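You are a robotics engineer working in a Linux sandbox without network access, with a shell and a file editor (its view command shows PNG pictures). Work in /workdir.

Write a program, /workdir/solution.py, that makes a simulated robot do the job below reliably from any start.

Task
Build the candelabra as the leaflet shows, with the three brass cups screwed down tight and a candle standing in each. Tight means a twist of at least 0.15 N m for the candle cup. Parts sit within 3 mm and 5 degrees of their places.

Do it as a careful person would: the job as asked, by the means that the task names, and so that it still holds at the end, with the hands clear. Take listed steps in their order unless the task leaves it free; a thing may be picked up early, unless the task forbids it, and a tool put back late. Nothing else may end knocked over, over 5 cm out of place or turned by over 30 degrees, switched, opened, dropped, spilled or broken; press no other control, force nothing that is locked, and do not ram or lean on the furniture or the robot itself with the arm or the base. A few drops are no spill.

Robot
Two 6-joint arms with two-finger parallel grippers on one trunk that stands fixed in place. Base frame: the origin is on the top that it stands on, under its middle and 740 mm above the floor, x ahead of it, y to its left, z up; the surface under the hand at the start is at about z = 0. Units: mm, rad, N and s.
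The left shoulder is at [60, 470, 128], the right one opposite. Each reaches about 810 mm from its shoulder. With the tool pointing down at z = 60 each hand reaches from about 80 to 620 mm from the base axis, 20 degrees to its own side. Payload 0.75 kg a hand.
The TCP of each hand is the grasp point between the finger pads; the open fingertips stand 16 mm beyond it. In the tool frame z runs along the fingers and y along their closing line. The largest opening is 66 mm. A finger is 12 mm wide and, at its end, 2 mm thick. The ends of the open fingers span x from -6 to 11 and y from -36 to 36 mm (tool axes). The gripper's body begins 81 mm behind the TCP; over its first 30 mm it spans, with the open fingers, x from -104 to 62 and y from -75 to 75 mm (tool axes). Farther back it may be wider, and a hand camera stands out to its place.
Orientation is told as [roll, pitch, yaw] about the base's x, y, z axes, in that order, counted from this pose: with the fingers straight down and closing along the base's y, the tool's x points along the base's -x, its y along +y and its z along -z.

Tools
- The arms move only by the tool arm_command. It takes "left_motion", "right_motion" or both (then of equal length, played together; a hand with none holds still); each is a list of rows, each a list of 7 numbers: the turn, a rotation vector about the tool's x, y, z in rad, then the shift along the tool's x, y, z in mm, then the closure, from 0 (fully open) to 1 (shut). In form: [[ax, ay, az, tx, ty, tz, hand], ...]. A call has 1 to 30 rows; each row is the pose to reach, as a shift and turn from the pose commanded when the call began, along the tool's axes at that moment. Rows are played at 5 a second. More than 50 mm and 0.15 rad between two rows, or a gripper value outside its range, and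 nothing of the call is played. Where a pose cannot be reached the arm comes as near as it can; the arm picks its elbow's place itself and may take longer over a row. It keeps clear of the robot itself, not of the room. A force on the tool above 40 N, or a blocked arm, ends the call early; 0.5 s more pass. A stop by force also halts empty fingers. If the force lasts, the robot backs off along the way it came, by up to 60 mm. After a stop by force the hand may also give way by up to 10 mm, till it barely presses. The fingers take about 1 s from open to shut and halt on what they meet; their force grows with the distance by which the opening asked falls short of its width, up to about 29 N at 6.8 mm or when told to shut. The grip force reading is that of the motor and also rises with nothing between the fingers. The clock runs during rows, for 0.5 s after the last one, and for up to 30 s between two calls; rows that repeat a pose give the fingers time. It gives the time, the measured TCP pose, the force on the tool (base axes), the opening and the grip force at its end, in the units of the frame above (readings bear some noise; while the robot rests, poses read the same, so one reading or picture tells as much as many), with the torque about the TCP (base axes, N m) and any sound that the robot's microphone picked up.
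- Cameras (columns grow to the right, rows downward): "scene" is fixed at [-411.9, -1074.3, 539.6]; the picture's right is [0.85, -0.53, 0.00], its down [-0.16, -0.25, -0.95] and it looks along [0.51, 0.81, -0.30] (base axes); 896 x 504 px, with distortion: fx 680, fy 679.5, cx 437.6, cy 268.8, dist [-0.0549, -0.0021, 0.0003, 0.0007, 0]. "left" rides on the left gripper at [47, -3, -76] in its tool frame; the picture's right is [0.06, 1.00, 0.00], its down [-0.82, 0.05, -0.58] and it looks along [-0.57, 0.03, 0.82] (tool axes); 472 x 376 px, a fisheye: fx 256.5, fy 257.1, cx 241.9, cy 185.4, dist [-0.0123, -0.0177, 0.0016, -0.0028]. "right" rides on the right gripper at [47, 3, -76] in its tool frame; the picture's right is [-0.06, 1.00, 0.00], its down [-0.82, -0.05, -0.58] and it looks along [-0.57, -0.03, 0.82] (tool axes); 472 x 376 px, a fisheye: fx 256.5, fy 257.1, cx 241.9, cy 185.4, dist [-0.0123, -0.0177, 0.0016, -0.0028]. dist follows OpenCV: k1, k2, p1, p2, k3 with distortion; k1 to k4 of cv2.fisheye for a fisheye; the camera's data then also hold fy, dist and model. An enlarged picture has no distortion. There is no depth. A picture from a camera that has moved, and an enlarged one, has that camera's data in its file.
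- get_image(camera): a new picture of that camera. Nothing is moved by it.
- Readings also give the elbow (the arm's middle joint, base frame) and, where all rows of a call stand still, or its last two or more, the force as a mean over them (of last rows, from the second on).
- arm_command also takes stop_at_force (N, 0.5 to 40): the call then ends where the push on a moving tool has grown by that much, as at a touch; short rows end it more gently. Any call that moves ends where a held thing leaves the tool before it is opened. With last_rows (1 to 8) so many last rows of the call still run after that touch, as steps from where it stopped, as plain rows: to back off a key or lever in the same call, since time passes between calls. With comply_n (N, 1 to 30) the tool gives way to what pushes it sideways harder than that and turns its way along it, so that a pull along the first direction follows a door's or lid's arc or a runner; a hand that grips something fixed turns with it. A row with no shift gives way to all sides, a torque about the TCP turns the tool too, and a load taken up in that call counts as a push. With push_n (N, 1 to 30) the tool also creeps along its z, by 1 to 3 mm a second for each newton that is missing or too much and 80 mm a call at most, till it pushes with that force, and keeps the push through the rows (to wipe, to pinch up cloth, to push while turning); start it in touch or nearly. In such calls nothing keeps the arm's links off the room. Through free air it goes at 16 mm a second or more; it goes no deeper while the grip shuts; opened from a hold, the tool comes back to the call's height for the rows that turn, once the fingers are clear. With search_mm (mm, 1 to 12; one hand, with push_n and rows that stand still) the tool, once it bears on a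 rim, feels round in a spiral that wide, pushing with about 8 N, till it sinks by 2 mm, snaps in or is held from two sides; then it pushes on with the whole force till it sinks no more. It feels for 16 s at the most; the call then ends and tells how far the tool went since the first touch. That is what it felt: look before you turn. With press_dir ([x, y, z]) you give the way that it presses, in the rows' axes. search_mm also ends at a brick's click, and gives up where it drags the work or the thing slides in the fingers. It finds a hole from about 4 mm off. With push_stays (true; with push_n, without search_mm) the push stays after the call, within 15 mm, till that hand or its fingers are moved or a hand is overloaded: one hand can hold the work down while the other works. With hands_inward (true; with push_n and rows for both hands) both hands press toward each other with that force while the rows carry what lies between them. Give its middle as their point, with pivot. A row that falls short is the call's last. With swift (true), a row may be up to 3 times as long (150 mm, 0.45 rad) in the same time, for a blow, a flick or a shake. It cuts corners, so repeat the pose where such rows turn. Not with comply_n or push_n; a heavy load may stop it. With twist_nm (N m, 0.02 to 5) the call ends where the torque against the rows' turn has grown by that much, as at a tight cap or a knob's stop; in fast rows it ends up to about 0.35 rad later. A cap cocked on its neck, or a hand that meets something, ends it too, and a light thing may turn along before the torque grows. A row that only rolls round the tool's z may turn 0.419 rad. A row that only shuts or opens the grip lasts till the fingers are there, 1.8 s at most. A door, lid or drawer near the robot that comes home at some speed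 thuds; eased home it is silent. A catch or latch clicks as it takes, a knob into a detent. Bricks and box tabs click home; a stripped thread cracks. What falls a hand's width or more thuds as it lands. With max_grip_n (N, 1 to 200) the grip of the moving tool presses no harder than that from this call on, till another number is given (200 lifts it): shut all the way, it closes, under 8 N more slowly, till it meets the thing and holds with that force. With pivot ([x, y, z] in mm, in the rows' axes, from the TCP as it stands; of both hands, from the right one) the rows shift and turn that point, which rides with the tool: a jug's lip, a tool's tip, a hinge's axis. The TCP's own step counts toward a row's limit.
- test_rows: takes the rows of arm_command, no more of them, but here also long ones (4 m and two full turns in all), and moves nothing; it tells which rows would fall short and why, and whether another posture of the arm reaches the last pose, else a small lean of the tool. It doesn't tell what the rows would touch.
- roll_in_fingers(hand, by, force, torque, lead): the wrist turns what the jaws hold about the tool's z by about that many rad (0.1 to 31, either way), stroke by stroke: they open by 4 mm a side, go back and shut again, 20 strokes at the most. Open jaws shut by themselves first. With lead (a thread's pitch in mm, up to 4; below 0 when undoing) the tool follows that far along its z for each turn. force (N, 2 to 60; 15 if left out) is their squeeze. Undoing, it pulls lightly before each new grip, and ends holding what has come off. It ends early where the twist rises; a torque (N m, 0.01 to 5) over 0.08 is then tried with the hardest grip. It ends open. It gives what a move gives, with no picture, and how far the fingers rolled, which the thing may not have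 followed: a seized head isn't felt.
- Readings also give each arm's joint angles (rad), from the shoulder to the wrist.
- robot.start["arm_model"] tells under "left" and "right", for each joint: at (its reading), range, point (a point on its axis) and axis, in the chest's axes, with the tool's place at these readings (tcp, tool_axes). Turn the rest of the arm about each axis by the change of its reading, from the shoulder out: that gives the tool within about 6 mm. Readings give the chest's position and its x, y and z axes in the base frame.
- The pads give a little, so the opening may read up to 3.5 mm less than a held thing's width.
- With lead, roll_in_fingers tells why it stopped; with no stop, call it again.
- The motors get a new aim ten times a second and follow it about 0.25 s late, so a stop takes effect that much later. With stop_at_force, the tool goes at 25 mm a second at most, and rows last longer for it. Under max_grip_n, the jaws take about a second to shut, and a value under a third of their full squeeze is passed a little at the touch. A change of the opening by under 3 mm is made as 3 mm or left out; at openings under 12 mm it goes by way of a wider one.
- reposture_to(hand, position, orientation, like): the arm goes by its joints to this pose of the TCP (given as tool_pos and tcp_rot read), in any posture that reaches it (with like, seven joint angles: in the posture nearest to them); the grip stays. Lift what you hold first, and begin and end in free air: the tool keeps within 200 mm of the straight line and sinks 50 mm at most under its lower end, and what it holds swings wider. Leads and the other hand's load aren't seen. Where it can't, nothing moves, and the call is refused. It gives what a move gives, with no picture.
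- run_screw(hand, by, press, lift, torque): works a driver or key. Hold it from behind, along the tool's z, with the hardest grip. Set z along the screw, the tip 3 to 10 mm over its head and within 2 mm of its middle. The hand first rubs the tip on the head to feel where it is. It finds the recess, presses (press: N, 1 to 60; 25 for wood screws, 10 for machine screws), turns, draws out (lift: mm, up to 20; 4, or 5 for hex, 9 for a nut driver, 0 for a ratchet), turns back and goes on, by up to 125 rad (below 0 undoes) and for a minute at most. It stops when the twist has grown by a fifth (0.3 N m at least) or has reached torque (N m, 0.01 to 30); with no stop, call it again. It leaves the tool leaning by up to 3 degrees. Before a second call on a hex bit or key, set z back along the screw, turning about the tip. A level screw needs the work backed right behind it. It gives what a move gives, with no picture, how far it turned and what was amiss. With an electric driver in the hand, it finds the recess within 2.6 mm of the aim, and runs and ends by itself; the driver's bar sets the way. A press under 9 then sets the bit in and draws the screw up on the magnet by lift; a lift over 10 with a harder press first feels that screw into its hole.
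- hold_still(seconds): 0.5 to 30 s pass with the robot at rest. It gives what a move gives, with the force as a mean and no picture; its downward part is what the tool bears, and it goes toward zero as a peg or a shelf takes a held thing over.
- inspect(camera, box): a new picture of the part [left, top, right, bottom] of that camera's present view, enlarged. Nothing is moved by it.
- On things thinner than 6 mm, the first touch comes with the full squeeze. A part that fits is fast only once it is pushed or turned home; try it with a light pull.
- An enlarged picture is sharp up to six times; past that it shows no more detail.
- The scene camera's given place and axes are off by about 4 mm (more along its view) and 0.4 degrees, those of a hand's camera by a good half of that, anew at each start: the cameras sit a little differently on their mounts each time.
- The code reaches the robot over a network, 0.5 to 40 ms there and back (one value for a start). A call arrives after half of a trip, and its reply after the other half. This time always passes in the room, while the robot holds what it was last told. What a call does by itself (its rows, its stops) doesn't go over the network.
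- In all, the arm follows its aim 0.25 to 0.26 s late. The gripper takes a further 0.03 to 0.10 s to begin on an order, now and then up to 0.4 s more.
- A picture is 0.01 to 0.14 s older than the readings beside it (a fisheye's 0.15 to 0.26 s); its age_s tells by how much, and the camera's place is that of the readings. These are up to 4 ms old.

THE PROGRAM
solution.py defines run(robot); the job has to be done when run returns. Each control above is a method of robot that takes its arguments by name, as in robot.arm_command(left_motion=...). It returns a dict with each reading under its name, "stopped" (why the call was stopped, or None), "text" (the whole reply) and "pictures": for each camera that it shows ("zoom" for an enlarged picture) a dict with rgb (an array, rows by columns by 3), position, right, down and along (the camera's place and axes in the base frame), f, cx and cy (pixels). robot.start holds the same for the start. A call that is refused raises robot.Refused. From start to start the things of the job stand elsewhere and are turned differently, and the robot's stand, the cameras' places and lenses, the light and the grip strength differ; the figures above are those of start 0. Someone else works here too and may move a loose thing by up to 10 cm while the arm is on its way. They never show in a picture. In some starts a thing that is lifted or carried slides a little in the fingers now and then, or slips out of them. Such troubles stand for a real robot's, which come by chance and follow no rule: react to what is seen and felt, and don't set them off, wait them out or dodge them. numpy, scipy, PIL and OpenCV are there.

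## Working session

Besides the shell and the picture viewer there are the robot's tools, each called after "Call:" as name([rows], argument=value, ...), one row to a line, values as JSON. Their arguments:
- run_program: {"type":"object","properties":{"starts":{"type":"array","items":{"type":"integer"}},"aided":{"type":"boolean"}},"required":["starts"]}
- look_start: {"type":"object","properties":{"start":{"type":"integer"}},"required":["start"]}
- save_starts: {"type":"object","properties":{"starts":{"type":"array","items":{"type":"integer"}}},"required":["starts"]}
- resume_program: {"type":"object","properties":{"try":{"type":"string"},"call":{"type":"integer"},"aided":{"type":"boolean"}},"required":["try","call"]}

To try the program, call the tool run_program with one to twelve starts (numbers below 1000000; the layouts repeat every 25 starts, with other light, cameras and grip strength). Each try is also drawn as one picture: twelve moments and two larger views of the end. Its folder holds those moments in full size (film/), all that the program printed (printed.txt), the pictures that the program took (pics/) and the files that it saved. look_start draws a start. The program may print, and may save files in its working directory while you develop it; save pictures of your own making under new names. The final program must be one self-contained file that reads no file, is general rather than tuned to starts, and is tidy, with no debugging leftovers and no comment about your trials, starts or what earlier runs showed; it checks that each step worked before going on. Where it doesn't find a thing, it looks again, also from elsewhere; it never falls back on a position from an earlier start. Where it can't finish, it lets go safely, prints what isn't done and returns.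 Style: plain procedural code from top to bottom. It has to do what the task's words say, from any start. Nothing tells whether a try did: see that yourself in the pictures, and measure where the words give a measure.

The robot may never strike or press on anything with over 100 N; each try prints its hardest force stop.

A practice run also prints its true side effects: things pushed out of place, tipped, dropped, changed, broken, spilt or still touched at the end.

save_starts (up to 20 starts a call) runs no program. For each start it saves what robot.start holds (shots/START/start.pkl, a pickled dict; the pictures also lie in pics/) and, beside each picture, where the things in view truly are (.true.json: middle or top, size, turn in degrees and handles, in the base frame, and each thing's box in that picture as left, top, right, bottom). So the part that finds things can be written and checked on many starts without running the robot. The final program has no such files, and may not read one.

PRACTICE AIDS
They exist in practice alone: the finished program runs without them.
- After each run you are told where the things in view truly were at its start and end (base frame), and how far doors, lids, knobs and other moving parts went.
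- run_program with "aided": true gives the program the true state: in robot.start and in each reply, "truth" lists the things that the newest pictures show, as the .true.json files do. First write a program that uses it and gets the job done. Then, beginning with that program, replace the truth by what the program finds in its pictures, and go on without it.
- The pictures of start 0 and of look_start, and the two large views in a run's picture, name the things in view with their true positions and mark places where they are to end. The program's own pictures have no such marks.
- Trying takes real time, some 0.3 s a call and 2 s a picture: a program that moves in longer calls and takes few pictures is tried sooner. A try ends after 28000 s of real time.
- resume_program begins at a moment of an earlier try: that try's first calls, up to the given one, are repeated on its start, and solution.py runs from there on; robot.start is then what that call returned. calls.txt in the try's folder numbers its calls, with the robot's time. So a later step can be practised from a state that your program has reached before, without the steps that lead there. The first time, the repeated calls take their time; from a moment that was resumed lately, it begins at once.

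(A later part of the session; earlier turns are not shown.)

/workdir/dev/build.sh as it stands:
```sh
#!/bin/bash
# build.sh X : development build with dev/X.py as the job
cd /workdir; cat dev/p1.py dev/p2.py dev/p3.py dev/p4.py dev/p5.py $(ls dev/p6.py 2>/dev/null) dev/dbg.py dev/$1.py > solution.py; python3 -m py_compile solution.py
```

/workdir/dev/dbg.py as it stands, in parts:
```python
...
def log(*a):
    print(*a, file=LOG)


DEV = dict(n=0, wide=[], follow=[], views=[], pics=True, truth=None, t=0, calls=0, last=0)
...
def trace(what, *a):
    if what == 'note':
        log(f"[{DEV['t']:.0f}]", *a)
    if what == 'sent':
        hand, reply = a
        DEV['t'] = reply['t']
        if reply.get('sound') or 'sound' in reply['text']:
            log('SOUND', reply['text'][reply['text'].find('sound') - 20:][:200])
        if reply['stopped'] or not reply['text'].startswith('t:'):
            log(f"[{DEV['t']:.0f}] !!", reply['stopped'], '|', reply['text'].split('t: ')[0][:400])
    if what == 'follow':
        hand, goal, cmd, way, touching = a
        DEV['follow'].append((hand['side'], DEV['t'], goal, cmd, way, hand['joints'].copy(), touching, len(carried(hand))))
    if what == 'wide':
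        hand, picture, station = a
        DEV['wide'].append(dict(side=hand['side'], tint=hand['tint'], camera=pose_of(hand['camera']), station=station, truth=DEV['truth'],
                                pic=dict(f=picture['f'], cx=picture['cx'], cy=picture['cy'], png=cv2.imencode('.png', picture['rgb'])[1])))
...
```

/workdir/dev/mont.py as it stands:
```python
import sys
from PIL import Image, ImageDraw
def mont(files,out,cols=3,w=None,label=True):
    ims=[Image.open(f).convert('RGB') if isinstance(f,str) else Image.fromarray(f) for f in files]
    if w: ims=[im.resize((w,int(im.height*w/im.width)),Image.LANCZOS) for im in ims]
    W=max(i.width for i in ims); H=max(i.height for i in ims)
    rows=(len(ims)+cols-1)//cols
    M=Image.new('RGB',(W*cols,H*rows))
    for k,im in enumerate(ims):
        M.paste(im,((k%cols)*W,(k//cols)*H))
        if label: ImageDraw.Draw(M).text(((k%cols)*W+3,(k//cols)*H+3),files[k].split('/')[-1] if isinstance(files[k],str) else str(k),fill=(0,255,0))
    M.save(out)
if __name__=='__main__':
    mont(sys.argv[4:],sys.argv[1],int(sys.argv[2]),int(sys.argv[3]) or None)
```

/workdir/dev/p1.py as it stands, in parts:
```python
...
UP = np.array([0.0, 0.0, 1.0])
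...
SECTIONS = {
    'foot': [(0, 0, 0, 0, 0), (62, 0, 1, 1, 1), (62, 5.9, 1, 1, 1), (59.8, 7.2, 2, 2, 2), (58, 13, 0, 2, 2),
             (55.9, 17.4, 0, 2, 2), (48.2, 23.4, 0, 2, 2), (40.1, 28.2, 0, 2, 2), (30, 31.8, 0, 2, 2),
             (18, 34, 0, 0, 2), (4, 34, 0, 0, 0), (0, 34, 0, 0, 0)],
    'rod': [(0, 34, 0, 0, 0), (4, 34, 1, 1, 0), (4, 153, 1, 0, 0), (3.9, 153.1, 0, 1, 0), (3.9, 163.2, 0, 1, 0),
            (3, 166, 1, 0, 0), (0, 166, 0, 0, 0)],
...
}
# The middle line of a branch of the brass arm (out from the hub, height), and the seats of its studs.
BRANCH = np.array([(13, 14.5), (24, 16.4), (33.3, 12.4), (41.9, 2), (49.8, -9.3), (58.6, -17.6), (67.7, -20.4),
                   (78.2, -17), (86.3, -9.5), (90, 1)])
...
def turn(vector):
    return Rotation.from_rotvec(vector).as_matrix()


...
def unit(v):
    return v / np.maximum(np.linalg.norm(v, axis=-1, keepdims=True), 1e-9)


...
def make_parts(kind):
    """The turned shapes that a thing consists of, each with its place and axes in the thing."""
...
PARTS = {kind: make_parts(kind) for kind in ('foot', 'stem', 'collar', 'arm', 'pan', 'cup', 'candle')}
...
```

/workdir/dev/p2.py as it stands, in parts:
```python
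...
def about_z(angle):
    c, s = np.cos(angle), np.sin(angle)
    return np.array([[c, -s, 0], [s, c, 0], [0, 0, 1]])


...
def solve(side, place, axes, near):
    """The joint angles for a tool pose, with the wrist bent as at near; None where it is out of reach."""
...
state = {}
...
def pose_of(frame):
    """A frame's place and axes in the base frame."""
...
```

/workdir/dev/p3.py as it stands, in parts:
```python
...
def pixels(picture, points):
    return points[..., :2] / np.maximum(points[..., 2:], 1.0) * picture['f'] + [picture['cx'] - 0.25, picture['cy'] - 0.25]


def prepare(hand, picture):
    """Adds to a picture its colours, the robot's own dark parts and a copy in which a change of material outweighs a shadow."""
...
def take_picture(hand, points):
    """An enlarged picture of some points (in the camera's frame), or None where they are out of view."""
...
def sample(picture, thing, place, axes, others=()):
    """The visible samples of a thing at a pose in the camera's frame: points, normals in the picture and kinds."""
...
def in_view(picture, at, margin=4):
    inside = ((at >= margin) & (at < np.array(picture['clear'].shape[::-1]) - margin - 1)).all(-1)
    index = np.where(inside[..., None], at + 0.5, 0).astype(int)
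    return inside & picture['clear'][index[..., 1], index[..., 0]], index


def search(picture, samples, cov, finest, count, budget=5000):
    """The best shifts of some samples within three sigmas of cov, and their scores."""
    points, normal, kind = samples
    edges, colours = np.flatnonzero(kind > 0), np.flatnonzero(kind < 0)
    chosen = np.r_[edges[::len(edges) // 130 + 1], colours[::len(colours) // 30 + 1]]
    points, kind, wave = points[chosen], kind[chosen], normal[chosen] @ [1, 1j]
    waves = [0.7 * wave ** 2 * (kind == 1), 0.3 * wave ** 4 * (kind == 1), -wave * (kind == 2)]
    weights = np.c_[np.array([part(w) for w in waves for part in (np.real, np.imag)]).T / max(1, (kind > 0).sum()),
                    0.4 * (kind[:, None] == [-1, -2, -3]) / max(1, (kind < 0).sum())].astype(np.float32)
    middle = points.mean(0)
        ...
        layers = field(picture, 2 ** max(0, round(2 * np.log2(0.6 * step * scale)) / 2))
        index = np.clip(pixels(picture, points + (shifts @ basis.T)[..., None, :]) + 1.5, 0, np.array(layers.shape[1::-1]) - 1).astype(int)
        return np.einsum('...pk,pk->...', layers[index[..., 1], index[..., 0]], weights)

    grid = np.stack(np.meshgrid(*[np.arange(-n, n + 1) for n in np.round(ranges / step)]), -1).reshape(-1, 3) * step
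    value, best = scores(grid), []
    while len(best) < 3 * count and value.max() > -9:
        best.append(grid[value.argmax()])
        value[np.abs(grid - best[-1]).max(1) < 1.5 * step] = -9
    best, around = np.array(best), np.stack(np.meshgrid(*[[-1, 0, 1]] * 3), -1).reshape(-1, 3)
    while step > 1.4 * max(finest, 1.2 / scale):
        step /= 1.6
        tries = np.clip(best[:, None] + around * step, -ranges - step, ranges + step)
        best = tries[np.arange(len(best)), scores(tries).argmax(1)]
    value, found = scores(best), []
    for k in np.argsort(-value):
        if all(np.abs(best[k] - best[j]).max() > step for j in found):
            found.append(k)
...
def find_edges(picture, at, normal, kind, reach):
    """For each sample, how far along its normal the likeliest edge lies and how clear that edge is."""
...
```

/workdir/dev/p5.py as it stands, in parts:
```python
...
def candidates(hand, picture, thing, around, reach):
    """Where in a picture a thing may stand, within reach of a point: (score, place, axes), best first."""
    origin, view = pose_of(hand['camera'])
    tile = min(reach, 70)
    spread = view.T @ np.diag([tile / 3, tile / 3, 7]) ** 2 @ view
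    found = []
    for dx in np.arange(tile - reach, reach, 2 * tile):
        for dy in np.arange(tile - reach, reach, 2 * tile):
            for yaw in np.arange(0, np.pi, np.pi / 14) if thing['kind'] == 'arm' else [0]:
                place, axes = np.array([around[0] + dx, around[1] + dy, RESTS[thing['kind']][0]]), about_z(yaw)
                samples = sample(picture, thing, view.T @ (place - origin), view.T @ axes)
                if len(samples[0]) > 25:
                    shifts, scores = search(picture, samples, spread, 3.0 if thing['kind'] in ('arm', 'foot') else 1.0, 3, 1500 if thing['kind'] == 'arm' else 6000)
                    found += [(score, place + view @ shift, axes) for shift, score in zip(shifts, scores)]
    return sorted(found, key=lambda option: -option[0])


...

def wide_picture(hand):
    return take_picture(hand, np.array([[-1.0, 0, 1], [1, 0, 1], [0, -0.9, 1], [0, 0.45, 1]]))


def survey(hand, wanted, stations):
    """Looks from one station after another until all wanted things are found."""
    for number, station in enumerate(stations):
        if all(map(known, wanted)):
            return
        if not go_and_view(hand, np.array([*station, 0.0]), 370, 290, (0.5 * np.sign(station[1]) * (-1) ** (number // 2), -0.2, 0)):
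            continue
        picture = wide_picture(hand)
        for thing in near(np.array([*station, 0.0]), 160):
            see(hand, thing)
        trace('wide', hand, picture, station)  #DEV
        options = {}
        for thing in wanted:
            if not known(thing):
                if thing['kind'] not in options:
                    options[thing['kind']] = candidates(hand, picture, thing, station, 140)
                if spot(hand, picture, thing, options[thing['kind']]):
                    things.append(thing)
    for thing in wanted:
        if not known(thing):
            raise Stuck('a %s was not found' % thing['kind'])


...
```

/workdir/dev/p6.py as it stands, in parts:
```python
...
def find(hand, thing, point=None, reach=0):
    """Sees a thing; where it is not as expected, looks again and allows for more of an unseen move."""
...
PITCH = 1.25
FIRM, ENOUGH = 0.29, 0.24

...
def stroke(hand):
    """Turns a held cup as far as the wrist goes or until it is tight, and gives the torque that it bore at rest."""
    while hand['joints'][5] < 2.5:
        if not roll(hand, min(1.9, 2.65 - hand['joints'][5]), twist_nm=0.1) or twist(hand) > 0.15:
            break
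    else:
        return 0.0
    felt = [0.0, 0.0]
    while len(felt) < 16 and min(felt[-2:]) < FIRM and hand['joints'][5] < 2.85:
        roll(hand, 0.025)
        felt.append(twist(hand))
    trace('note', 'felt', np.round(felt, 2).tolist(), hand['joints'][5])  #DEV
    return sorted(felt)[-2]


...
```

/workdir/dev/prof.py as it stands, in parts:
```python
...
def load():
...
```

View /workdir/runs/022_start10/film.png

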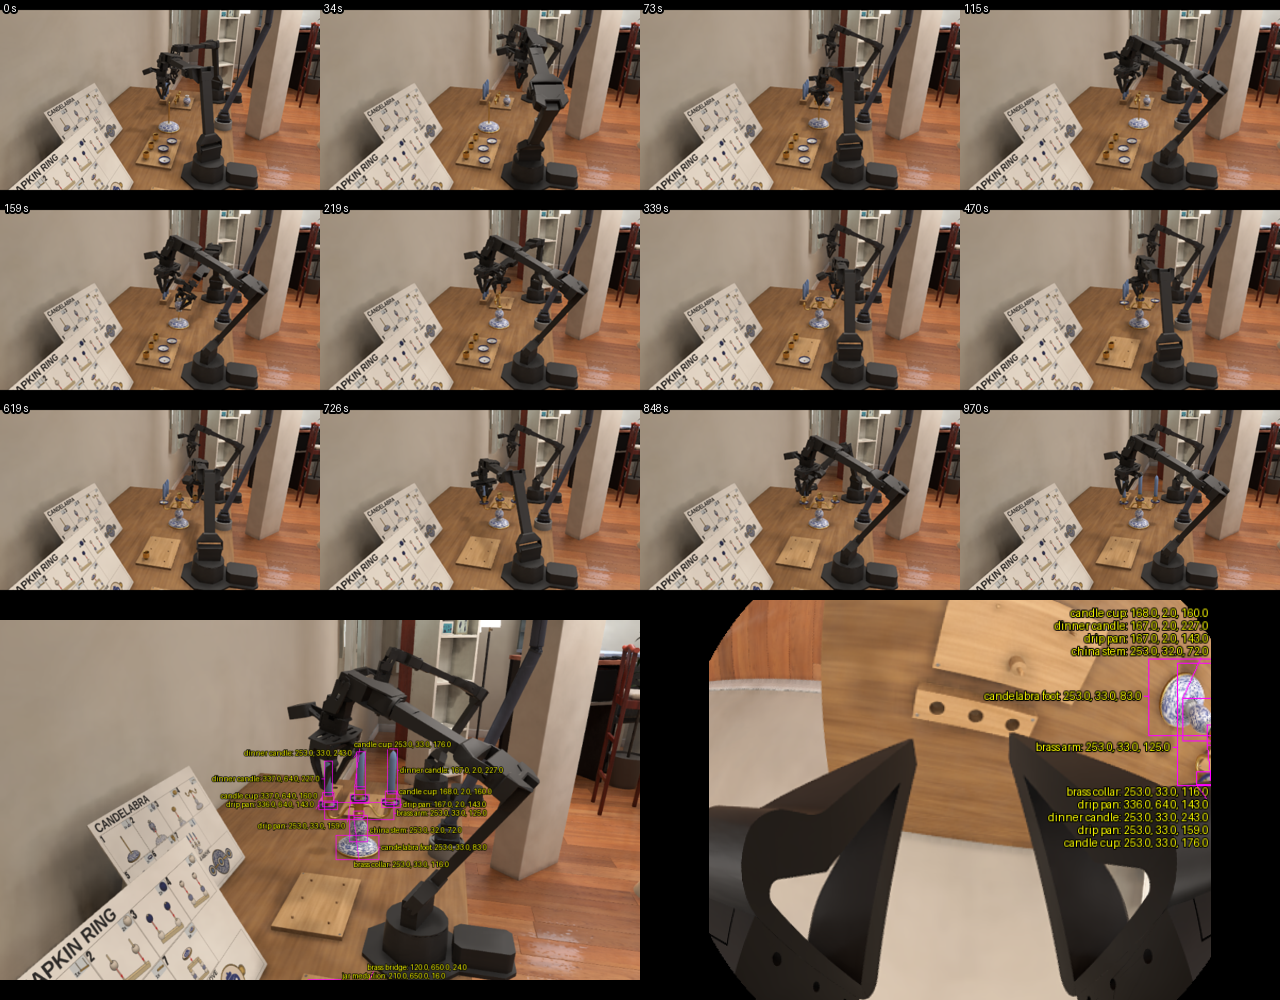

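```bash
cd /workdir; cat > dev/twide.py <<'E'
import sys, pickle, glob, time
src=''.join(open(f'/workdir/dev/p{i}.py').read() for i in range(1,7))
exec(src)
def trace(*a): pass
NAMES = {'candelabra foot': ('foot', 83), 'china stem': ('stem', 37.5), 'brass collar': ('collar', 7), 'brass arm': ('arm', 2), 'drip pan': ('pan', 6.5), 'candle cup': ('cup', 18), 'dinner candle': ('candle', 70)}
state.update(cov=np.zeros((0,0)),entries=[])
bad=n=0; t0=time.time()
for f in sys.argv[1:]:
    for k,w in enumerate(pickle.load(open(f+'/dev.pkl','rb')).get('wide',[])):
        if not w['truth']: continue
        pic=dict(w['pic']); pic['rgb']=cv2.imdecode(pic['png'],1)
        hand=dict(tint=w['tint'],camera=dict(on=None,place=w['camera'][0],axes=w['camera'][1]))
        prepare(hand,pic)
        st=np.array(w['station']); out=[]
        kinds={}
        for t in w['truth']:
            if t['name'] in NAMES and np.abs(np.array(t['centre'][:2])-st).max()<135:
                kind,h=NAMES[t['name']]
                if (kind=='foot')!=(np.hypot(*(st-[260,120]))<130 and k==0) and kind=='foot': continue
                if t['centre'][2]-h>45: continue
                kinds.setdefault(kind,[]).append(np.array(t['centre'])-UP*h)
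        for kind,ps in kinds.items():
            c=candidates(hand,pic,dict(kind=kind,sunk=30 if kind=='candle' else -99),st,140)
            o=w['camera'][0]
            def off(p,q): return np.linalg.norm(np.cross(unit(q-o),p-o))
            tol=45 if kind=='foot' else 22 if k<2 else 14
            for p in ps:
                m=[(i,s) for i,(s,pl,ax) in enumerate(c) if off(pl,p)<tol]
                n+=1; bad+=not m or m[0][0]>len(ps)+2
                out.append(f"{kind}:{m[0][0]}/{m[0][1]:.2f}" if m else f"{kind}:MISS")
        print(f.split('/')[-1],k,pic['rgb'].shape[:2],round(pic['f']),' '.join(out))
print(bad,'of',n,round(time.time()-t0),'s')
E
python3 dev/twide.py runs/022_start10 runs/022_start4
python3 - <<'E'
s=open('/workdir/dev/p3.py').read()
s=s.replace('''def search(picture, samples, cov, finest, count, budget=5000):
    """The best shifts of some samples within three sigmas of cov, and their scores."""''','''def search(picture, samples, cov, finest, count, budget, apart=0):
    """The best shifts of some samples within three sigmas of cov (so far apart across the view), and their scores."""''')
s=s.replace('''        value[np.abs(grid - best[-1]).max(1) < 1.5 * step] = -9
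''','''        away = grid - best[-1]
        value[(np.abs(away).max(1) < 1.5 * step) | (np.linalg.norm(np.cross(away @ basis.T, ray), axis=1) < apart)] = -9
''')
open('/workdir/dev/p3.py','w').write(s)
s=open('/workdir/dev/p5.py').read()
s=s.replace('''                    shifts, scores = search(picture, samples, spread, 3.0 if thing['kind'] in ('arm', 'foot') else 1.0, 3, 1500 if thing['kind'] == 'arm' else 6000)
''','''                    finest, count, budget = {'arm': (3, 2, 2500), 'foot': (3, 3, 6000)}.get(thing['kind'], (1, 5, 9000))
                    shifts, scores = search(picture, samples, spread, finest, count, budget, 12)
''')
open('/workdir/dev/p5.py','w').write(s)
E
python3 dev/twide.py runs/022_start10 runs/022_start4
```

```text
022_start10 0 (472, 472) 156 foot:0/0.89
022_start10 1 (472, 472) 156 pan:1/0.74 pan:2/0.74 pan:0/0.76 cup:2/0.44 cup:1/0.45 cup:0/0.50
022_start10 2 (472, 472) 156 stem:0/0.68 collar:5/0.27 arm:0/0.27
022_start10 3 (472, 472) 156 stem:0/0.76 collar:0/0.63 arm:0/0.38 candle:3/0.89 candle:1/0.96 candle:0/0.97
022_start4 0 (472, 472) 156 foot:0/0.97
022_start4 1 (472, 472) 156 pan:1/0.76 pan:0/0.80 pan:2/0.75 cup:0/0.52 cup:2/0.48 cup:1/0.51
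022_start4 2 (472, 472) 156 stem:0/0.72 collar:2/0.48 arm:0/0.36 candle:3/0.80 candle:2/0.82 candle:0/0.94
022_start4 3 (472, 472) 156 arm:0/0.47 candle:0/0.81 candle:MISS candle:2/0.75
022_start4 4 (472, 472) 156 collar:MISS arm:0/0.24
022_start4 5 (472, 472) 156 stem:0/0.72 arm:0/0.50 candle:0/0.85 candle:MISS
4 of 39 8 s
022_start10 0 (472, 472) 156 foot:0/0.89
022_start10 1 (472, 472) 156 pan:1/0.74 pan:2/0.74 pan:0/0.76 cup:2/0.44 cup:1/0.45 cup:0/0.50
022_start10 2 (472, 472) 156 stem:0/0.68 collar:4/0.27 arm:0/0.29
022_start10 3 (472, 472) 156 stem:0/0.76 collar:0/0.63 arm:0/0.34 candle:2/0.89 candle:1/0.96 candle:0/0.97
022_start4 0 (472, 472) 156 foot:0/0.97
022_start4 1 (472, 472) 156 pan:1/0.76 pan:0/0.80 pan:2/0.75 cup:0/0.52 cup:2/0.48 cup:1/0.51
022_start4 2 (472, 472) 156 stem:0/0.72 collar:2/0.48 arm:0/0.38 candle:2/0.80 candle:1/0.82 candle:0/0.94
022_start4 3 (472, 472) 156 arm:0/0.50 candle:0/0.81 candle:11/0.44 candle:2/0.75
022_start4 4 (472, 472) 156 collar:MISS arm:0/0.23
022_start4 5 (472, 472) 156 stem:0/0.72 arm:0/0.49 candle:0/0.85 candle:1/0.63
3 of 39 11 s
```

```bash
cd /workdir; grep "see#.* cup" runs/022_start10/log.txt | cut -c1-70 | awk '{print $2,$3,$6}' | tr '\n' ';'; cat dev/prof.py; cd runs/022_start10
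```

```text
see#8 l q0.58;see#9 l q0.60;see#10 l q0.60;see#14 l q0.52;see#15 l q0.54;see#16 l q0.58;see#20 l q0.55;see#21 l q0.54;see#22 l q0.54;see#180 l q0.58;see#181 l q0.55;see#182 l q0.52;see#183 l q0.55;see#184 l q0.52;see#185 l q0.53;see#190 l q0.52;see#192 l q0.53;see#194 l q0.57;see#197 l q0.55;see#200 l q0.58;see#203 l q0.56;see#206 l q0.60;see#209 l q0.56;see#210 l q0.53;see#211 l q0.53;see#212 l q0.51;see#213 l q0.57;see#214 l q0.54;see#215 l q0.54;see#220 l q0.53;see#222 l q0.55;see#224 l q0.58;see#227 l q0.55;see#230 l q0.57;see#233 l q0.57;see#236 l q0.60;see#239 l q0.60;see#240 l q0.54;see#241 l q0.52;see#242 l q0.51;see#243 l q0.52;see#244 l q0.51;see#245 l q0.57;see#250 l q0.57;see#252 l q0.58;see#254 l q0.60;see#257 l q0.56;see#260 l q0.54;see#263 l q0.57;see#266 l q0.60;see#269 l q0.58;see#278 r q0.53;see#279 r q0.43;see#281 r q0.41;see#283 r q0.48;see#296 r q0.57;see#297 r q0.55;see#299 r q0.52;see#301 r q0.51;see#314 r q0.52;see#315 r q0.51;see#317 r q0.53;see#319 r q0.52;"bundle fit of sections on the calibration views"
import sys,pickle,re; sys.path.insert(0,'/workdir/dev')
from p1_old import *; from mont import mont
np.set_printoptions(precision=2,suppress=True,linewidth=200)
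import os
def samples(pic,objs,k):
    name,t,R=objs[k]; sh=SHAPES[name]; m=t+R@sh['middle']
    if m[2]<-sh['radius']: return None
    if np.abs(pixels(pic,m)-236).max()>236+1.5*sh['radius']*pic['f']/max(m[2],20) or np.linalg.norm(m)>430: return None
    S=outline(sh,-R.T@t,max(.5,5*np.linalg.norm(m)/pic['f']))
    if name=='candle': S=S[S[:,2]>30]
    Q=S[:,:3]@R.T+t; uv=pixels(pic,Q); ok=(Q[:,2]>15)&(uv>4).all(1)&(uv<467).all(1); S,Q,uv=S[ok],Q[ok],uv[ok]
    for n2,t2,R2 in objs:
        ok=~hidden(SHAPES[n2],(Q-t2)@R2,-R2.T@t2); S,Q,uv=S[ok],Q[ok],uv[ok]
    if len(S)<5: return None
    d=unit(pixels(pic,Q+.01*unit(S[:,3:6])@R.T)-uv); n=d[:,::-1]*[-1,1]
    n*=np.sign(((pixels(pic,Q+.01*S[:,6:9]@R.T)-uv)*n).sum(1)+1e-12)[:,None]
    return S,Q,uv,n
def draw(pic,objs,scale=1):
    im=cv2.resize(pic['rgb'],None,fx=scale,fy=scale,interpolation=cv2.INTER_CUBIC)
    for k in range(len(objs)):
        s=samples(pic,objs,k)
        if s is None: continue
        S,Q,uv,n=s; e=S[:,9]>0
        if not e.any(): continue
        o,q=find_edges(pic,uv[e],n[e],S[e,9],3)
        for u,a,b in zip(uv[e],o,q): cv2.circle(im,tuple(np.int32(((u+.5)*scale-.5)*16)),12,(0,255,0) if abs(a)<1 and b>.2 else (255,0,0),-1,cv2.LINE_AA,4)
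    return im
def load():
    if os.path.exists('dev/prof.pkl'): return pickle.load(open('dev/prof.pkl','rb'))
    V=[];O={}
    for s in(3,15,22,10):
        for d in pickle.load(open(f'dev/an2_{s}.pkl','rb'))['data']:
            if d['ql']<.45: continue
            d['s']=s; d['keys']=[]
            for n,p in d['W']:
                off=np.zeros(3); kind=n
                if n=='rod': kind='foot'
                if n=='hub': hub=p
                if n=='stud': kind='hub'; off=p-hub
                key=(s,kind,*np.round(p-off)[:2]); O.setdefault(key,np.zeros(3)); d['keys'].append(key)
            V.append(d)
    return V,O,{k:np.array(v,float) for k,v in SECTIONS.items()}
def objs_of(d,O):
    out=[]
    for (n,p),key in zip(d['W'],d['keys']):
        o=O[key]; out.append((n,d['R'].T@(p+[o[0],o[1],0]-d['c']),d['R'].T))
    return out
FIX={'foot':[(1,0),(1,1),(2,0)],'rod':[(1,0),(2,0),(6,1)],'stem':[(2,1),(15,1),(16,1)],'collar':[(2,1),(5,1),(6,1),(3,0),(4,0)],'hub':[(2,1),(3,0),(4,0)],'pan':[(1,1),(5,0),(4,0),(5,1)],'cup':[(2,1),(9,1),(10,1),(9,0),(8,0)],'candle':[(2,0),(3,0),(5,1)],'stud':[]}
def step(V,O,sec,reach,free,stats=None):
    for k in sec: SHAPES[k]=make_shape(sec[k])
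    idx={};n=0
    for k in sec: idx[k]=n; n+=2*len(sec[k])
    for k in O: idx[k]=n; n+=2
    A=np.zeros((n,n)); b=np.zeros(n); keep=[]; tot=[]
    for d in V:
        pic=prepare(dict(d['pic'])); objs=objs_of(d,O); Js=[];os_=[];qs=[]
        for k,(name,t,R) in enumerate(objs):
            s=samples(pic,objs,k)
            if s is None: continue
            S,Q,uv,nr=s; e=S[:,9]>0; S,Q,uv,nr=S[e],Q[e],uv[e],nr[e]
            if len(S)<3: continue
            o,q=find_edges(pic,uv,nr,S[:,9],reach); Jq=pic['f']/Q[:,2:]*np.c_[nr,-(nr*Q[:,:2]).sum(1)/Q[:,2]]
            J=np.zeros((len(S),6+n)); J[:,:3]=Jq; J[:,3:6]=np.cross(Q,Jq); Jw=Jq@R
            J[:,6+idx[d['keys'][k]]:8+idx[d['keys'][k]]]=Jw[:,:2]
            i=S[:,10].astype(int); f=S[:,11]; rad=(unit(S[:,:2])*Jw[:,:2]).sum(1); r=np.arange(len(S))
            for ii,ff in((i,1-f),((i+1)%len(sec[name]),f)): J[r,6+idx[name]+2*ii]+=rad*ff; J[r,7+idx[name]+2*ii]+=Jw[:,2]*ff
            Js.append(J);os_.append(o);qs.append(q)
            if stats is not None:
                for ii,ff,oo,qq in zip(i,f,o,q): stats.setdefault((name,ii,ff>0),[]).append((abs(oo)<1)*(qq>.2))
        J=np.vstack(Js);o=np.concatenate(os_);q=np.concatenate(qs); x=np.zeros(6); sg=reach*.25; P=np.diag([.05]*3+[1000.]*3)
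        for it in range(4):
            w=q/(1+((o-J[:,:6]@x)/sg)**2)**2/sg**2*.1; x=np.linalg.solve(J[:,:6].T@(J[:,:6]*w[:,None])+P,J[:,:6].T@(w*o))
        H=J.T@(J*w[:,None]); g=J.T@(w*o); Hi=np.linalg.inv(H[:6,:6]+P); d['ql']=np.mean((abs(o-J[:,:6]@x)<1)*(q>.2)); d['I']=H[:6,:6]; tot.append(d['ql'])
        if d['ql']>.5: A+=H[6:,6:]-H[6:,:6]@Hi@H[:6,6:]; b+=g[6:]-H[6:,:6]@Hi@g[:6]
        keep.append((Hi@g[:6],Hi@H[:6,6:]))
    pr=np.zeros(n); cur=np.zeros(n)
    for k in sec:
        p=np.full((len(sec[k]),2),3. if free else 1e6); p[sec[k][:,0]==0]=1e6
        for i,j in FIX[k]: p[i,j]=1e6
        pr[idx[k]:idx[k]+p.size]=p.ravel()
    for k in O: pr[idx[k]:idx[k]+2]=1/.3**2; cur[idx[k]:idx[k]+2]=O[k][:2]
    y=np.linalg.solve(A+np.diag(pr),b-pr*cur)
    for k in sec: sec[k][:,:2]+=y[idx[k]:idx[k]+2*len(sec[k])].reshape(-1,2)
    for k in O: O[k][:2]+=y[idx[k]:idx[k]+2]
    for d,(a,B) in zip(V,keep):
        x=a-B@y; R=d['R']@turn(x[3:]).T; d['c']=d['c']-R@x[:3]; d['R']=R
    print(reach,free,'quality',np.percentile(tot,[5,25,50,75]),flush=True)
if __name__=='__main__':
    V,O,sec=load()
    if 'reset' in sys.argv: sec={k:np.array(v,float) for k,v in SECTIONS.items()}
    for reach,free in eval(sys.argv[1]): st={}; step(V,O,sec,reach,free,st)
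    pickle.dump((V,O,sec),open('dev/prof.pkl','wb'))
    for k in sec:
        f=lambda key: f'{np.mean(st[key]):.2f}'[1:] if len(st.get(key,[]))>20 else '-'
        print(k,' '.join(f"({r[0]:.1f},{r[1]:.1f})[{f((k,i,False))} {f((k,i,True))}]" for i,r in enumerate(sec[k])))
```

```bash
cd /workdir/runs/022_start10; grep -h "see#\(185\|203\|278\|279\|297\|20\) " log.txt | cut -c1-60; python3 ../../dev/mont.py /tmp/m.png 3 472 v185.jpg v203.jpg v020.jpg v278.jpg v279.jpg v297.jpg
```

```text
[50]  see#20 l cup ok q0.55 s0 sh1.0 mv[-0.  -0.  -0.2][ 0. 
[419]  see#185 l cup ok q0.53 s0 sh1.0 mv[ 0.   0.1 -0.1][-0
[482]  see#203 l cup ok q0.56 s1 sh1.0 mv[-0.2  0.6 -1.4][-0
[857]  see#278 r cup ok q0.53 s1 sh0.8 mv[-0.1 -0.4 -1.9][-0
[860]  see#279 r cup NO q0.43 s0 sh0.9 mv[ 0.1  0.1 -0.3][0.
[906]  see#297 r cup ok q0.55 s0 sh1.0 mv[ 0.3  0.2 -0.2][-0
```

View /tmp/m.png

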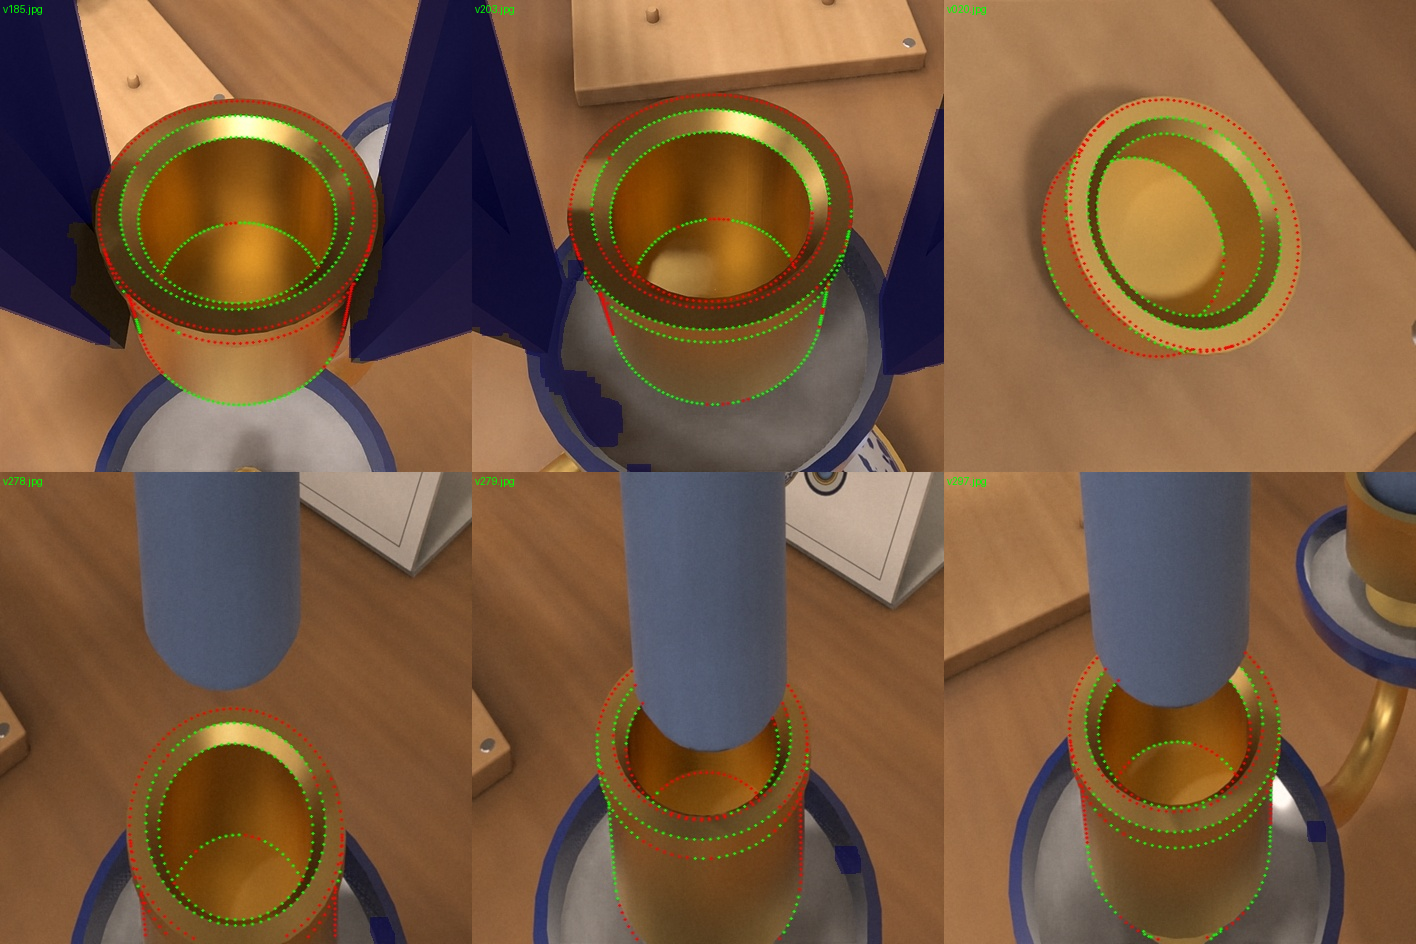

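```bash
cd /workdir; cat > dev/prof2.py <<'E'
"bundle fit of the sections on the views of runs"
import sys, pickle
exec(''.join(open(f'/workdir/dev/p{i}.py').read() for i in range(1,4)))
np.set_printoptions(precision=2,suppress=True,linewidth=200)
kinds=sys.argv[1].split(','); plan=eval(sys.argv[2])
V=[]
for f in sys.argv[3:]:
    V+=[v for v in pickle.load(open(f+'/dev.pkl','rb'))['views'] if v['kind'] in kinds and v['quality']>.4 and np.linalg.norm(v['place'])<300]
V=sum([[v for v in V if v['kind']==k][::max(1,sum(v['kind']==k for v in V)//70)] for k in kinds],[])
NAMES={'foot':['foot','rod'],'arm':['hub','stud','stud']}
FIX={'foot':[(1,0),(1,1),(2,0)],'rod':[(1,0),(1,1),(2,0),(5,1),(6,1)],'stem':[(2,1),(15,1),(16,1),(8,0)],'collar':[(2,1),(5,1),(6,1),(3,0),(4,0)],'hub':[(2,1),(3,0),(4,0),(5,1),(6,1)],'pan':[(1,1),(5,0),(4,0),(5,1),(6,1)],'cup':[(2,1),(9,1),(10,1),(9,0),(8,0)],'candle':[(2,0),(3,0),(1,1),(5,1)],'stud':[(3,1),(4,1),(3,0)]}
sec={k:np.array(v,float) for k,v in SECTIONS.items()}
names=sum([NAMES.get(k,[k]) for k in kinds],[]); idx={}; n=0
for k in dict.fromkeys(names): idx[k]=n; n+=2*len(sec[k])
for v in V:
    p=dict(v['pic']); p['rgb']=cv2.imdecode(p['png'],1); prepare(v,p); v['P']={k:p[k] for k in('f','cx','cy','plain','clear')}; v['x']=np.zeros(6); v['p0'],v['a0']=v['place'],v['axes']
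for reach,free in plan:
    for k in sec: SECTIONS[k]=sec[k]
    for k in PARTS: PARTS[k]=make_parts(k)
    A=np.zeros((n,n)); b=np.zeros(n); keep=[]; st={}; tot={}
    for v in V:
        pic=v['P']; others=[(sh,p+a@o,a@t) for k,p,a in v['others'] for sh,o,t in PARTS[k]]
        Q,nr,kd=sample(pic,v,v['place'],v['axes'],others); uv=pixels(pic,Q); e=(kd>0)&in_view(pic,uv)[0]; Q,nr,kd,uv=Q[e],nr[e],kd[e],uv[e]
        if len(Q)<25: keep.append(None); continue
        o,q=find_edges(pic,uv,nr,kd,reach); Jq=pic['f']/Q[:,2:]*np.c_[nr,-(nr*Q[:,:2]).sum(1)/Q[:,2]]
        J=np.zeros((len(Q),6+n)); J[:,:3]=Jq; J[:,3:6]=np.cross(Q-v['place'],Jq); Jw=Jq@v['axes']; keys=[None]*len(Q)
        for name,(sh,off,_) in zip(NAMES.get(v['kind'],[v['kind']]),PARTS[v['kind']]):
            L=(Q-v['place'])@v['axes']-off; rz=np.c_[np.hypot(L[:,0],L[:,1]),L[:,2]]; R=sh['rows'][:,:2]; S=sh['side']
            f=np.clip(((rz[:,None]-R)*S).sum(2)/np.maximum((S*S).sum(1),1e-9),0,1); d=np.linalg.norm(rz[:,None]-R-f[...,None]*S,axis=2)+1e-4*(f>.999)
            i=d.argmin(1); r=np.flatnonzero(d.min(1)<.01); i=i[r]; ff=f[r,i]; rad=(unit(L[r,:2])*Jw[r,:2]).sum(1)
            for ii,w in((i,1-ff),((i+1)%len(R),ff)): J[r,6+idx[name]+2*ii]+=rad*w; J[r,7+idx[name]+2*ii]+=Jw[r,2]*w
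            for a,c,g in zip(r,i,ff): keys[a]=(name,c,g>.001)
        x=np.zeros(6); sg=reach*.25; P=np.diag([.2]*3+[3e4]*3)
        for it in range(4):
            w=q/(1+((o-J[:,:6]@x)/sg)**2)**2/sg**2*.1; x=np.linalg.solve(J[:,:6].T@(J[:,:6]*w[:,None])+P,J[:,:6].T@(w*o)-P@v['x'])
        H=J.T@(J*w[:,None]); g=J.T@(w*o); g[:6]-=P@v['x']; Hi=np.linalg.inv(H[:6,:6]+P); hit=(abs(o-J[:,:6]@x)<1.3)*(q>.2); tot.setdefault(v['kind'],[]).append(hit.mean())
        for key,h in zip(keys,hit): st.setdefault(key,[]).append(h)
        A+=H[6:,6:]-H[6:,:6]@Hi@H[:6,6:]; b+=g[6:]-H[6:,:6]@Hi@g[:6]; keep.append((Hi@g[:6],Hi@H[:6,6:]))
    pr=np.zeros(n)
    for k in idx:
        p=np.full((len(sec[k]),2),5. if free else 1e7); p[sec[k][:,0]==0]=1e7
        for i,j in FIX[k]: p[i,j]=1e7
        pr[idx[k]:idx[k]+p.size]=p.ravel()
    y=np.linalg.solve(A+np.diag(pr),b)
    for k in idx: sec[k][:,:2]+=y[idx[k]:idx[k]+2*len(sec[k])].reshape(-1,2)
    for v,kp in zip(V,keep):
        if kp: v['x']=v['x']+kp[0]-kp[1]@y; v['place']=v['p0']+v['x'][:3]; v['axes']=turn(v['x'][3:])@v['a0']
    print(reach,{k:round(np.mean(t),2) for k,t in tot.items()},flush=True)
for k in idx:
    f=lambda key: f'{np.mean(st[key]):.2f}'[1:] if len(st.get(key,[]))>20 else '-'
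    print(k,' '.join(f"({r[0]:.1f},{r[1]:.1f})[{f((k,i,False))} {f((k,i,True))}]" for i,r in enumerate(sec[k])))
print({k:np.mean([v['x'][:3] for v in V if v['kind']==k],0) for k in kinds})
E
time python3 dev/prof2.py cup "[(3,0)]+[(10,1)]*4+[(7,1)]*4+[(5,1)]*4+[(3,1)]*4" runs/022_start10 | tail -5;  python3 dev/prof2.py stem,collar,pan,arm,candle,foot "[(3,0)]+[(7,1)]*3+[(5,1)]*3+[(3,1)]*4" runs/022_start10 runs/022_start4| sed -n '1p;11,$p'
```

```text
3 {'cup': np.float64(0.91)}
3 {'cup': np.float64(0.91)}
3 {'cup': np.float64(0.91)}
cup (3.4,9.0)[- -] (3.4,-0.0)[- -] (8.5,0.0)[.93 -] (8.8,2.5)[- -] (7.6,5.0)[- -] (7.6,9.0)[- .99] (14.0,13.4)[.99 .82] (14.1,32.0)[- .89] (15.0,33.0)[.72 .98] (15.0,36.0)[.97 .98] (12.4,36.0)[.91 .97] (10.7,34.0)[.99 .61] (10.7,15.4)[.63 -] (-0.0,15.0)[- -] (0.0,9.0)[- -]
{'cup': array([-0.03,  0.43, -1.71])}
3 {'stem': np.float64(0.74), 'collar': np.float64(0.93), 'pan': np.float64(0.85), 'arm': np.float64(0.81), 'candle': np.float64(0.94), 'foot': np.float64(0.86)}
3 {'stem': np.float64(0.8), 'collar': np.float64(0.93), 'pan': np.float64(0.88), 'arm': np.float64(0.83), 'candle': np.float64(0.95), 'foot': np.float64(0.86)}
stem (4.8,2.0)[- -] (5.7,-0.0)[- .92] (16.9,-0.0)[.93 .92] (17.0,4.2)[.81 -] (13.0,8.0)[- .45] (17.4,13.3)[.41 .38] (22.2,20.5)[.85 .98] (24.8,27.2)[.85 .89] (26.1,36.0)[.73 .93] (24.8,44.7)[.97 .61] (21.3,51.9)[.74 .63] (16.3,57.8)[- .50] (11.8,62.3)[- .92] (11.8,69.9)[- .75] (13.8,72.0)[.72 .90] (14.0,75.0)[.93 .83] (6.0,75.0)[- .96] (4.8,73.0)[- -]
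collar (4.8,2.0)[- -] (5.5,0.0)[- -] (11.0,0.0)[- .92] (14.0,3.0)[.98 .88] (14.0,11.0)[.88 .96] (11.0,14.0)[.93 .95] (5.6,14.0)[.98 -] (4.8,12.0)[- -]
pan (4.4,0.0)[- -] (13.3,0.0)[- -] (13.9,2.4)[- -] (24.6,5.8)[- .36] (26.0,7.3)[.82 .99] (26.0,13.0)[.99 .71] (24.0,13.0)[.80 .86] (22.5,8.4)[.98 -] (13.0,5.6)[- .98] (4.6,5.4)[.97 -]
hub (4.8,2.0)[- -] (5.5,0.0)[- -] (11.0,0.0)[- .99] (13.0,2.0)[.83 .72] (13.0,27.9)[.78 .84] (11.0,30.0)[.80 .69] (5.5,30.0)[.86 .86] (4.6,28.8)[.84 -]
stud (0.0,-12.0)[- .40] (5.0,-12.0)[- .72] (11.0,-4.0)[.59 .84] (11.0,-0.0)[.91 .70] (3.9,0.0)[.53 .70] (4.0,10.3)[.84 .87] (3.0,12.9)[.79 .72] (0.0,13.0)[- -]
candle (-0.0,0.0)[- -] (9.9,-0.0)[.98 .94] (10.5,1.8)[.90 .95] (10.5,117.7)[- .98] (8.1,132.9)[- .91] (3.0,140.0)[- .68] (-0.0,140.0)[- -]
foot (-0.0,0.0)[- .78] (62.0,0.0)[.55 .84] (62.0,6.4)[.85 .88] (59.9,7.6)[.91 .87] (58.1,12.5)[.95 .89] (55.7,18.0)[.91 -] (48.2,23.4)[- -] (40.1,28.2)[- -] (30.0,31.8)[- -] (18.0,34.0)[- -] (4.0,33.9)[- -] (0.0,34.0)[- -]
rod (0.0,34.0)[- .76] (4.0,34.0)[.97 .89] (4.0,153.5)[.76 .60] (4.0,153.3)[- .81] (4.0,163.4)[- .63] (3.0,166.0)[.79 .55] (0.0,166.0)[- -]
{'stem': array([-0.01, -0.08, -0.1 ]), 'collar': array([0.  , 0.01, 0.03]), 'pan': array([-0.01, -0.03,  0.17]), 'arm': array([ 0.  , -0.01,  0.11]), 'candle': array([-0.01, -0.12,  0.1 ]), 'foot': array([-0.01, -0.2 ,  0.19])}
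real	0m16.426s
user	0m16.388s
sys	0m0.223s
```

```bash
cd /workdir; python3 - <<'E'
s=open('dev/p1.py').read()
i=s.index("    'foot': [(0, 0"); j=s.index("}\n# The middle line")
s=s[:i]+"""    'foot': [(0, 0, 0, 0, 0), (62, 0, 1, 1, 1), (62, 6.3, 1, 1, 1), (59.9, 7.5, 2, 2, 2), (58.1, 12.5, 0, 2, 2),
             (55.7, 18, 0, 2, 2), (48.2, 23.4, 0, 2, 2), (40.1, 28.2, 0, 2, 2), (30, 31.8, 0, 2, 2),
             (18, 34, 0, 0, 2), (4, 34, 0, 0, 0), (0, 34, 0, 0, 0)],
    'rod': [(0, 34, 0, 0, 0), (4, 34, 1, 1, 0), (4, 153.4, 1, 0, 0), (3.95, 153.5, 0, 1, 0), (3.95, 163.4, 0, 1, 0),
            (3, 166, 1, 0, 0), (0, 166, 0, 0, 0)],
    'stem': [(4.8, 2, 0, 0, 0), (5.7, 0, 0, 0, 0), (17, 0, 1, 1, 2), (17, 4.1, 1, 1, 2), (13, 8, 0, 2, 2),
             (17.4, 13.3, 0, 2, 2), (22.2, 20.5, 0, 2, 2), (24.8, 27.2, 0, 2, 2), (26.1, 36, 0, 2, 2),
             (24.8, 44.7, 0, 2, 2), (21.3, 51.9, 0, 2, 2), (16.3, 57.8, 0, 2, 2), (11.9, 62.2, 0, 1, 2),
             (11.9, 69.9, 0, 1, 2), (13.9, 72, 1, 1, 2), (14, 75, 1, 0, 2), (6, 75, 1, 0, 0), (4.8, 73, 0, 0, 0)],
    'collar': [(4.8, 2, 0, 0, 0), (5.5, 0, 0, 0, 0), (11, 0, 1, 1, 1), (14, 3, 1, 1, 1), (14, 11, 1, 1, 1),
               (11, 14, 1, 0, 1), (5.6, 14, 1, 0, 0), (4.8, 12, 0, 0, 0)],
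    'hub': [(4.8, 2, 0, 0, 0), (5.5, 0, 0, 0, 0), (11, 0, 1, 1, 1), (13, 2, 1, 1, 1), (13, 28, 1, 1, 1),
            (11, 30, 1, 0, 1), (5.5, 30, 1, 0, 0), (4.6, 28.8, 1, 0, 0)],
    'stud': [(0, -12, 0, 0, 0), (5, -12, 1, 1, 1), (11, -4, 1, 1, 1), (11, 0, 1, 0, 1), (3.95, 0, 1, 1, 1),
             (3.95, 10.3, 0, 1, 1), (3, 13, 1, 0, 1), (0, 13, 0, 0, 0)],
    'tube': [(0, -5.5, 0, 0, 0), (4, -5.5, 0, 0, 0), (4, -5, 0, 0, 0), (4, -4.9, 0, 1, 1), (4, 4.9, 0, 0, 0),
             (4, 5.5, 0, 0, 0), (0, 5.5, 0, 0, 0)],
    'pan': [(4.6, 0, 0, 0, 0), (13.3, 0, 1, 1, 0), (13.9, 2.4, 0, 1, 0), (24.6, 5.8, 0, 1, 3), (26, 7.3, 0, 1, 3),
            (26, 13, 1, 0, 3), (24, 13, 1, 0, 3), (22.5, 8.4, 1, 0, 2), (13, 5.6, 0, 0, 2), (4.6, 5.4, 1, 0, 0)],
    'cup': [(3.4, 9, 0, 0, 0), (3.4, 0, 0, 0, 0), (8.5, 0, 1, 1, 1), (8.5, 2.5, 0, 1, 1), (7.6, 5, 0, 1, 1),
            (7.6, 9, 0, 1, 1), (14, 13.4, 1, 1, 1), (14, 32, 0, 1, 1), (15, 33, 1, 1, 1), (15, 36, 1, 0, 1),
            (12.4, 36, 1, 0, 1), (10.7, 34, 1, 0, 1), (10.7, 15.2, 1, 0, 1), (0, 15, 0, 0, 0), (0, 9, 0, 0, 0)],
    'candle': [(0, 0, 0, 0, 0), (9.9, 0, 1, 1, 3), (10.5, 1.8, 0, 1, 3), (10.5, 117.7, 0, 1, 3), (8.1, 132.9, 0, 1, 3),
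               (3, 140, 1, 0, 3), (0, 140, 0, 0, 0)],
"""+s[j:]
open('dev/p1.py','w').write(s)

s=open('dev/p5.py').read()
s=s.replace('''def wide_picture(hand):
    return take_picture(hand, np.array([[-1.0, 0, 1], [1, 0, 1], [0, -0.9, 1], [0, 0.45, 1]]))
''','''def wide_picture(hand, station):
    origin, view = pose_of(hand['camera'])
    ring = [np.array([*station, 30]) + about_z(angle)[:, 0] * 210 for angle in np.arange(0, 6.2, np.pi / 4)]
    return take_picture(hand, (np.array(ring) - origin) @ view)
''')
s=s.replace("picture = wide_picture(hand)","picture = wide_picture(hand, station)")
open('dev/p5.py','w').write(s)

s=open('dev/p6.py').read()
s=s.replace("FIRM, ENOUGH = 0.29, 0.24","FIRM, ENOUGH = 0.27, 0.235")
s=s.replace("while len(felt) < 16 and min(felt[-2:]) < FIRM and","while len(felt) < 16 and sorted(felt)[-2] < FIRM and")
open('dev/p6.py','w').write(s)

s=open('dev/dbg.py').read()
s=s.replace("""        if reply.get('sound') or 'sound' in reply['text']:
            log('SOUND', reply['text'][reply['text'].find('sound') - 20:][:200])
""","""        DEV.setdefault('keys', set(reply))
        if set(reply) - DEV['keys']:
            log('SOUND', {k: reply[k] for k in set(reply) - DEV['keys'] if k not in ('truth', 'pictures')})
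""")
s=s.replace("        if set(reply) - DEV['keys']:","        if any('mean' not in k for k in set(reply) - DEV['keys']):")
open('dev/dbg.py','w').write(s)
E
cat > dev/sum.sh <<'E'
#!/bin/bash
# short digest of runs
for d in "$@"; do echo "## $d"; grep "===\|!!\|NO q\|felt\|RETRY\|TROUBLE\|SOUND\|Error\|Stuck" $d/log.txt | grep -v "torque grew\|^    " | sed 's/ mv\[.*true/ true/; s/; the commanded pose is now the measured one//' | cut -c1-130 | awk '/===/{printf "%s%s ", $2, $6; next}{print}'; echo; grep "^\[.*\] gap" $d/log.txt | awk '{printf "%s ", $4}'; echo; done
E
chmod +x dev/sum.sh; bash dev/build.sh x1
```

```text
(no output)
```

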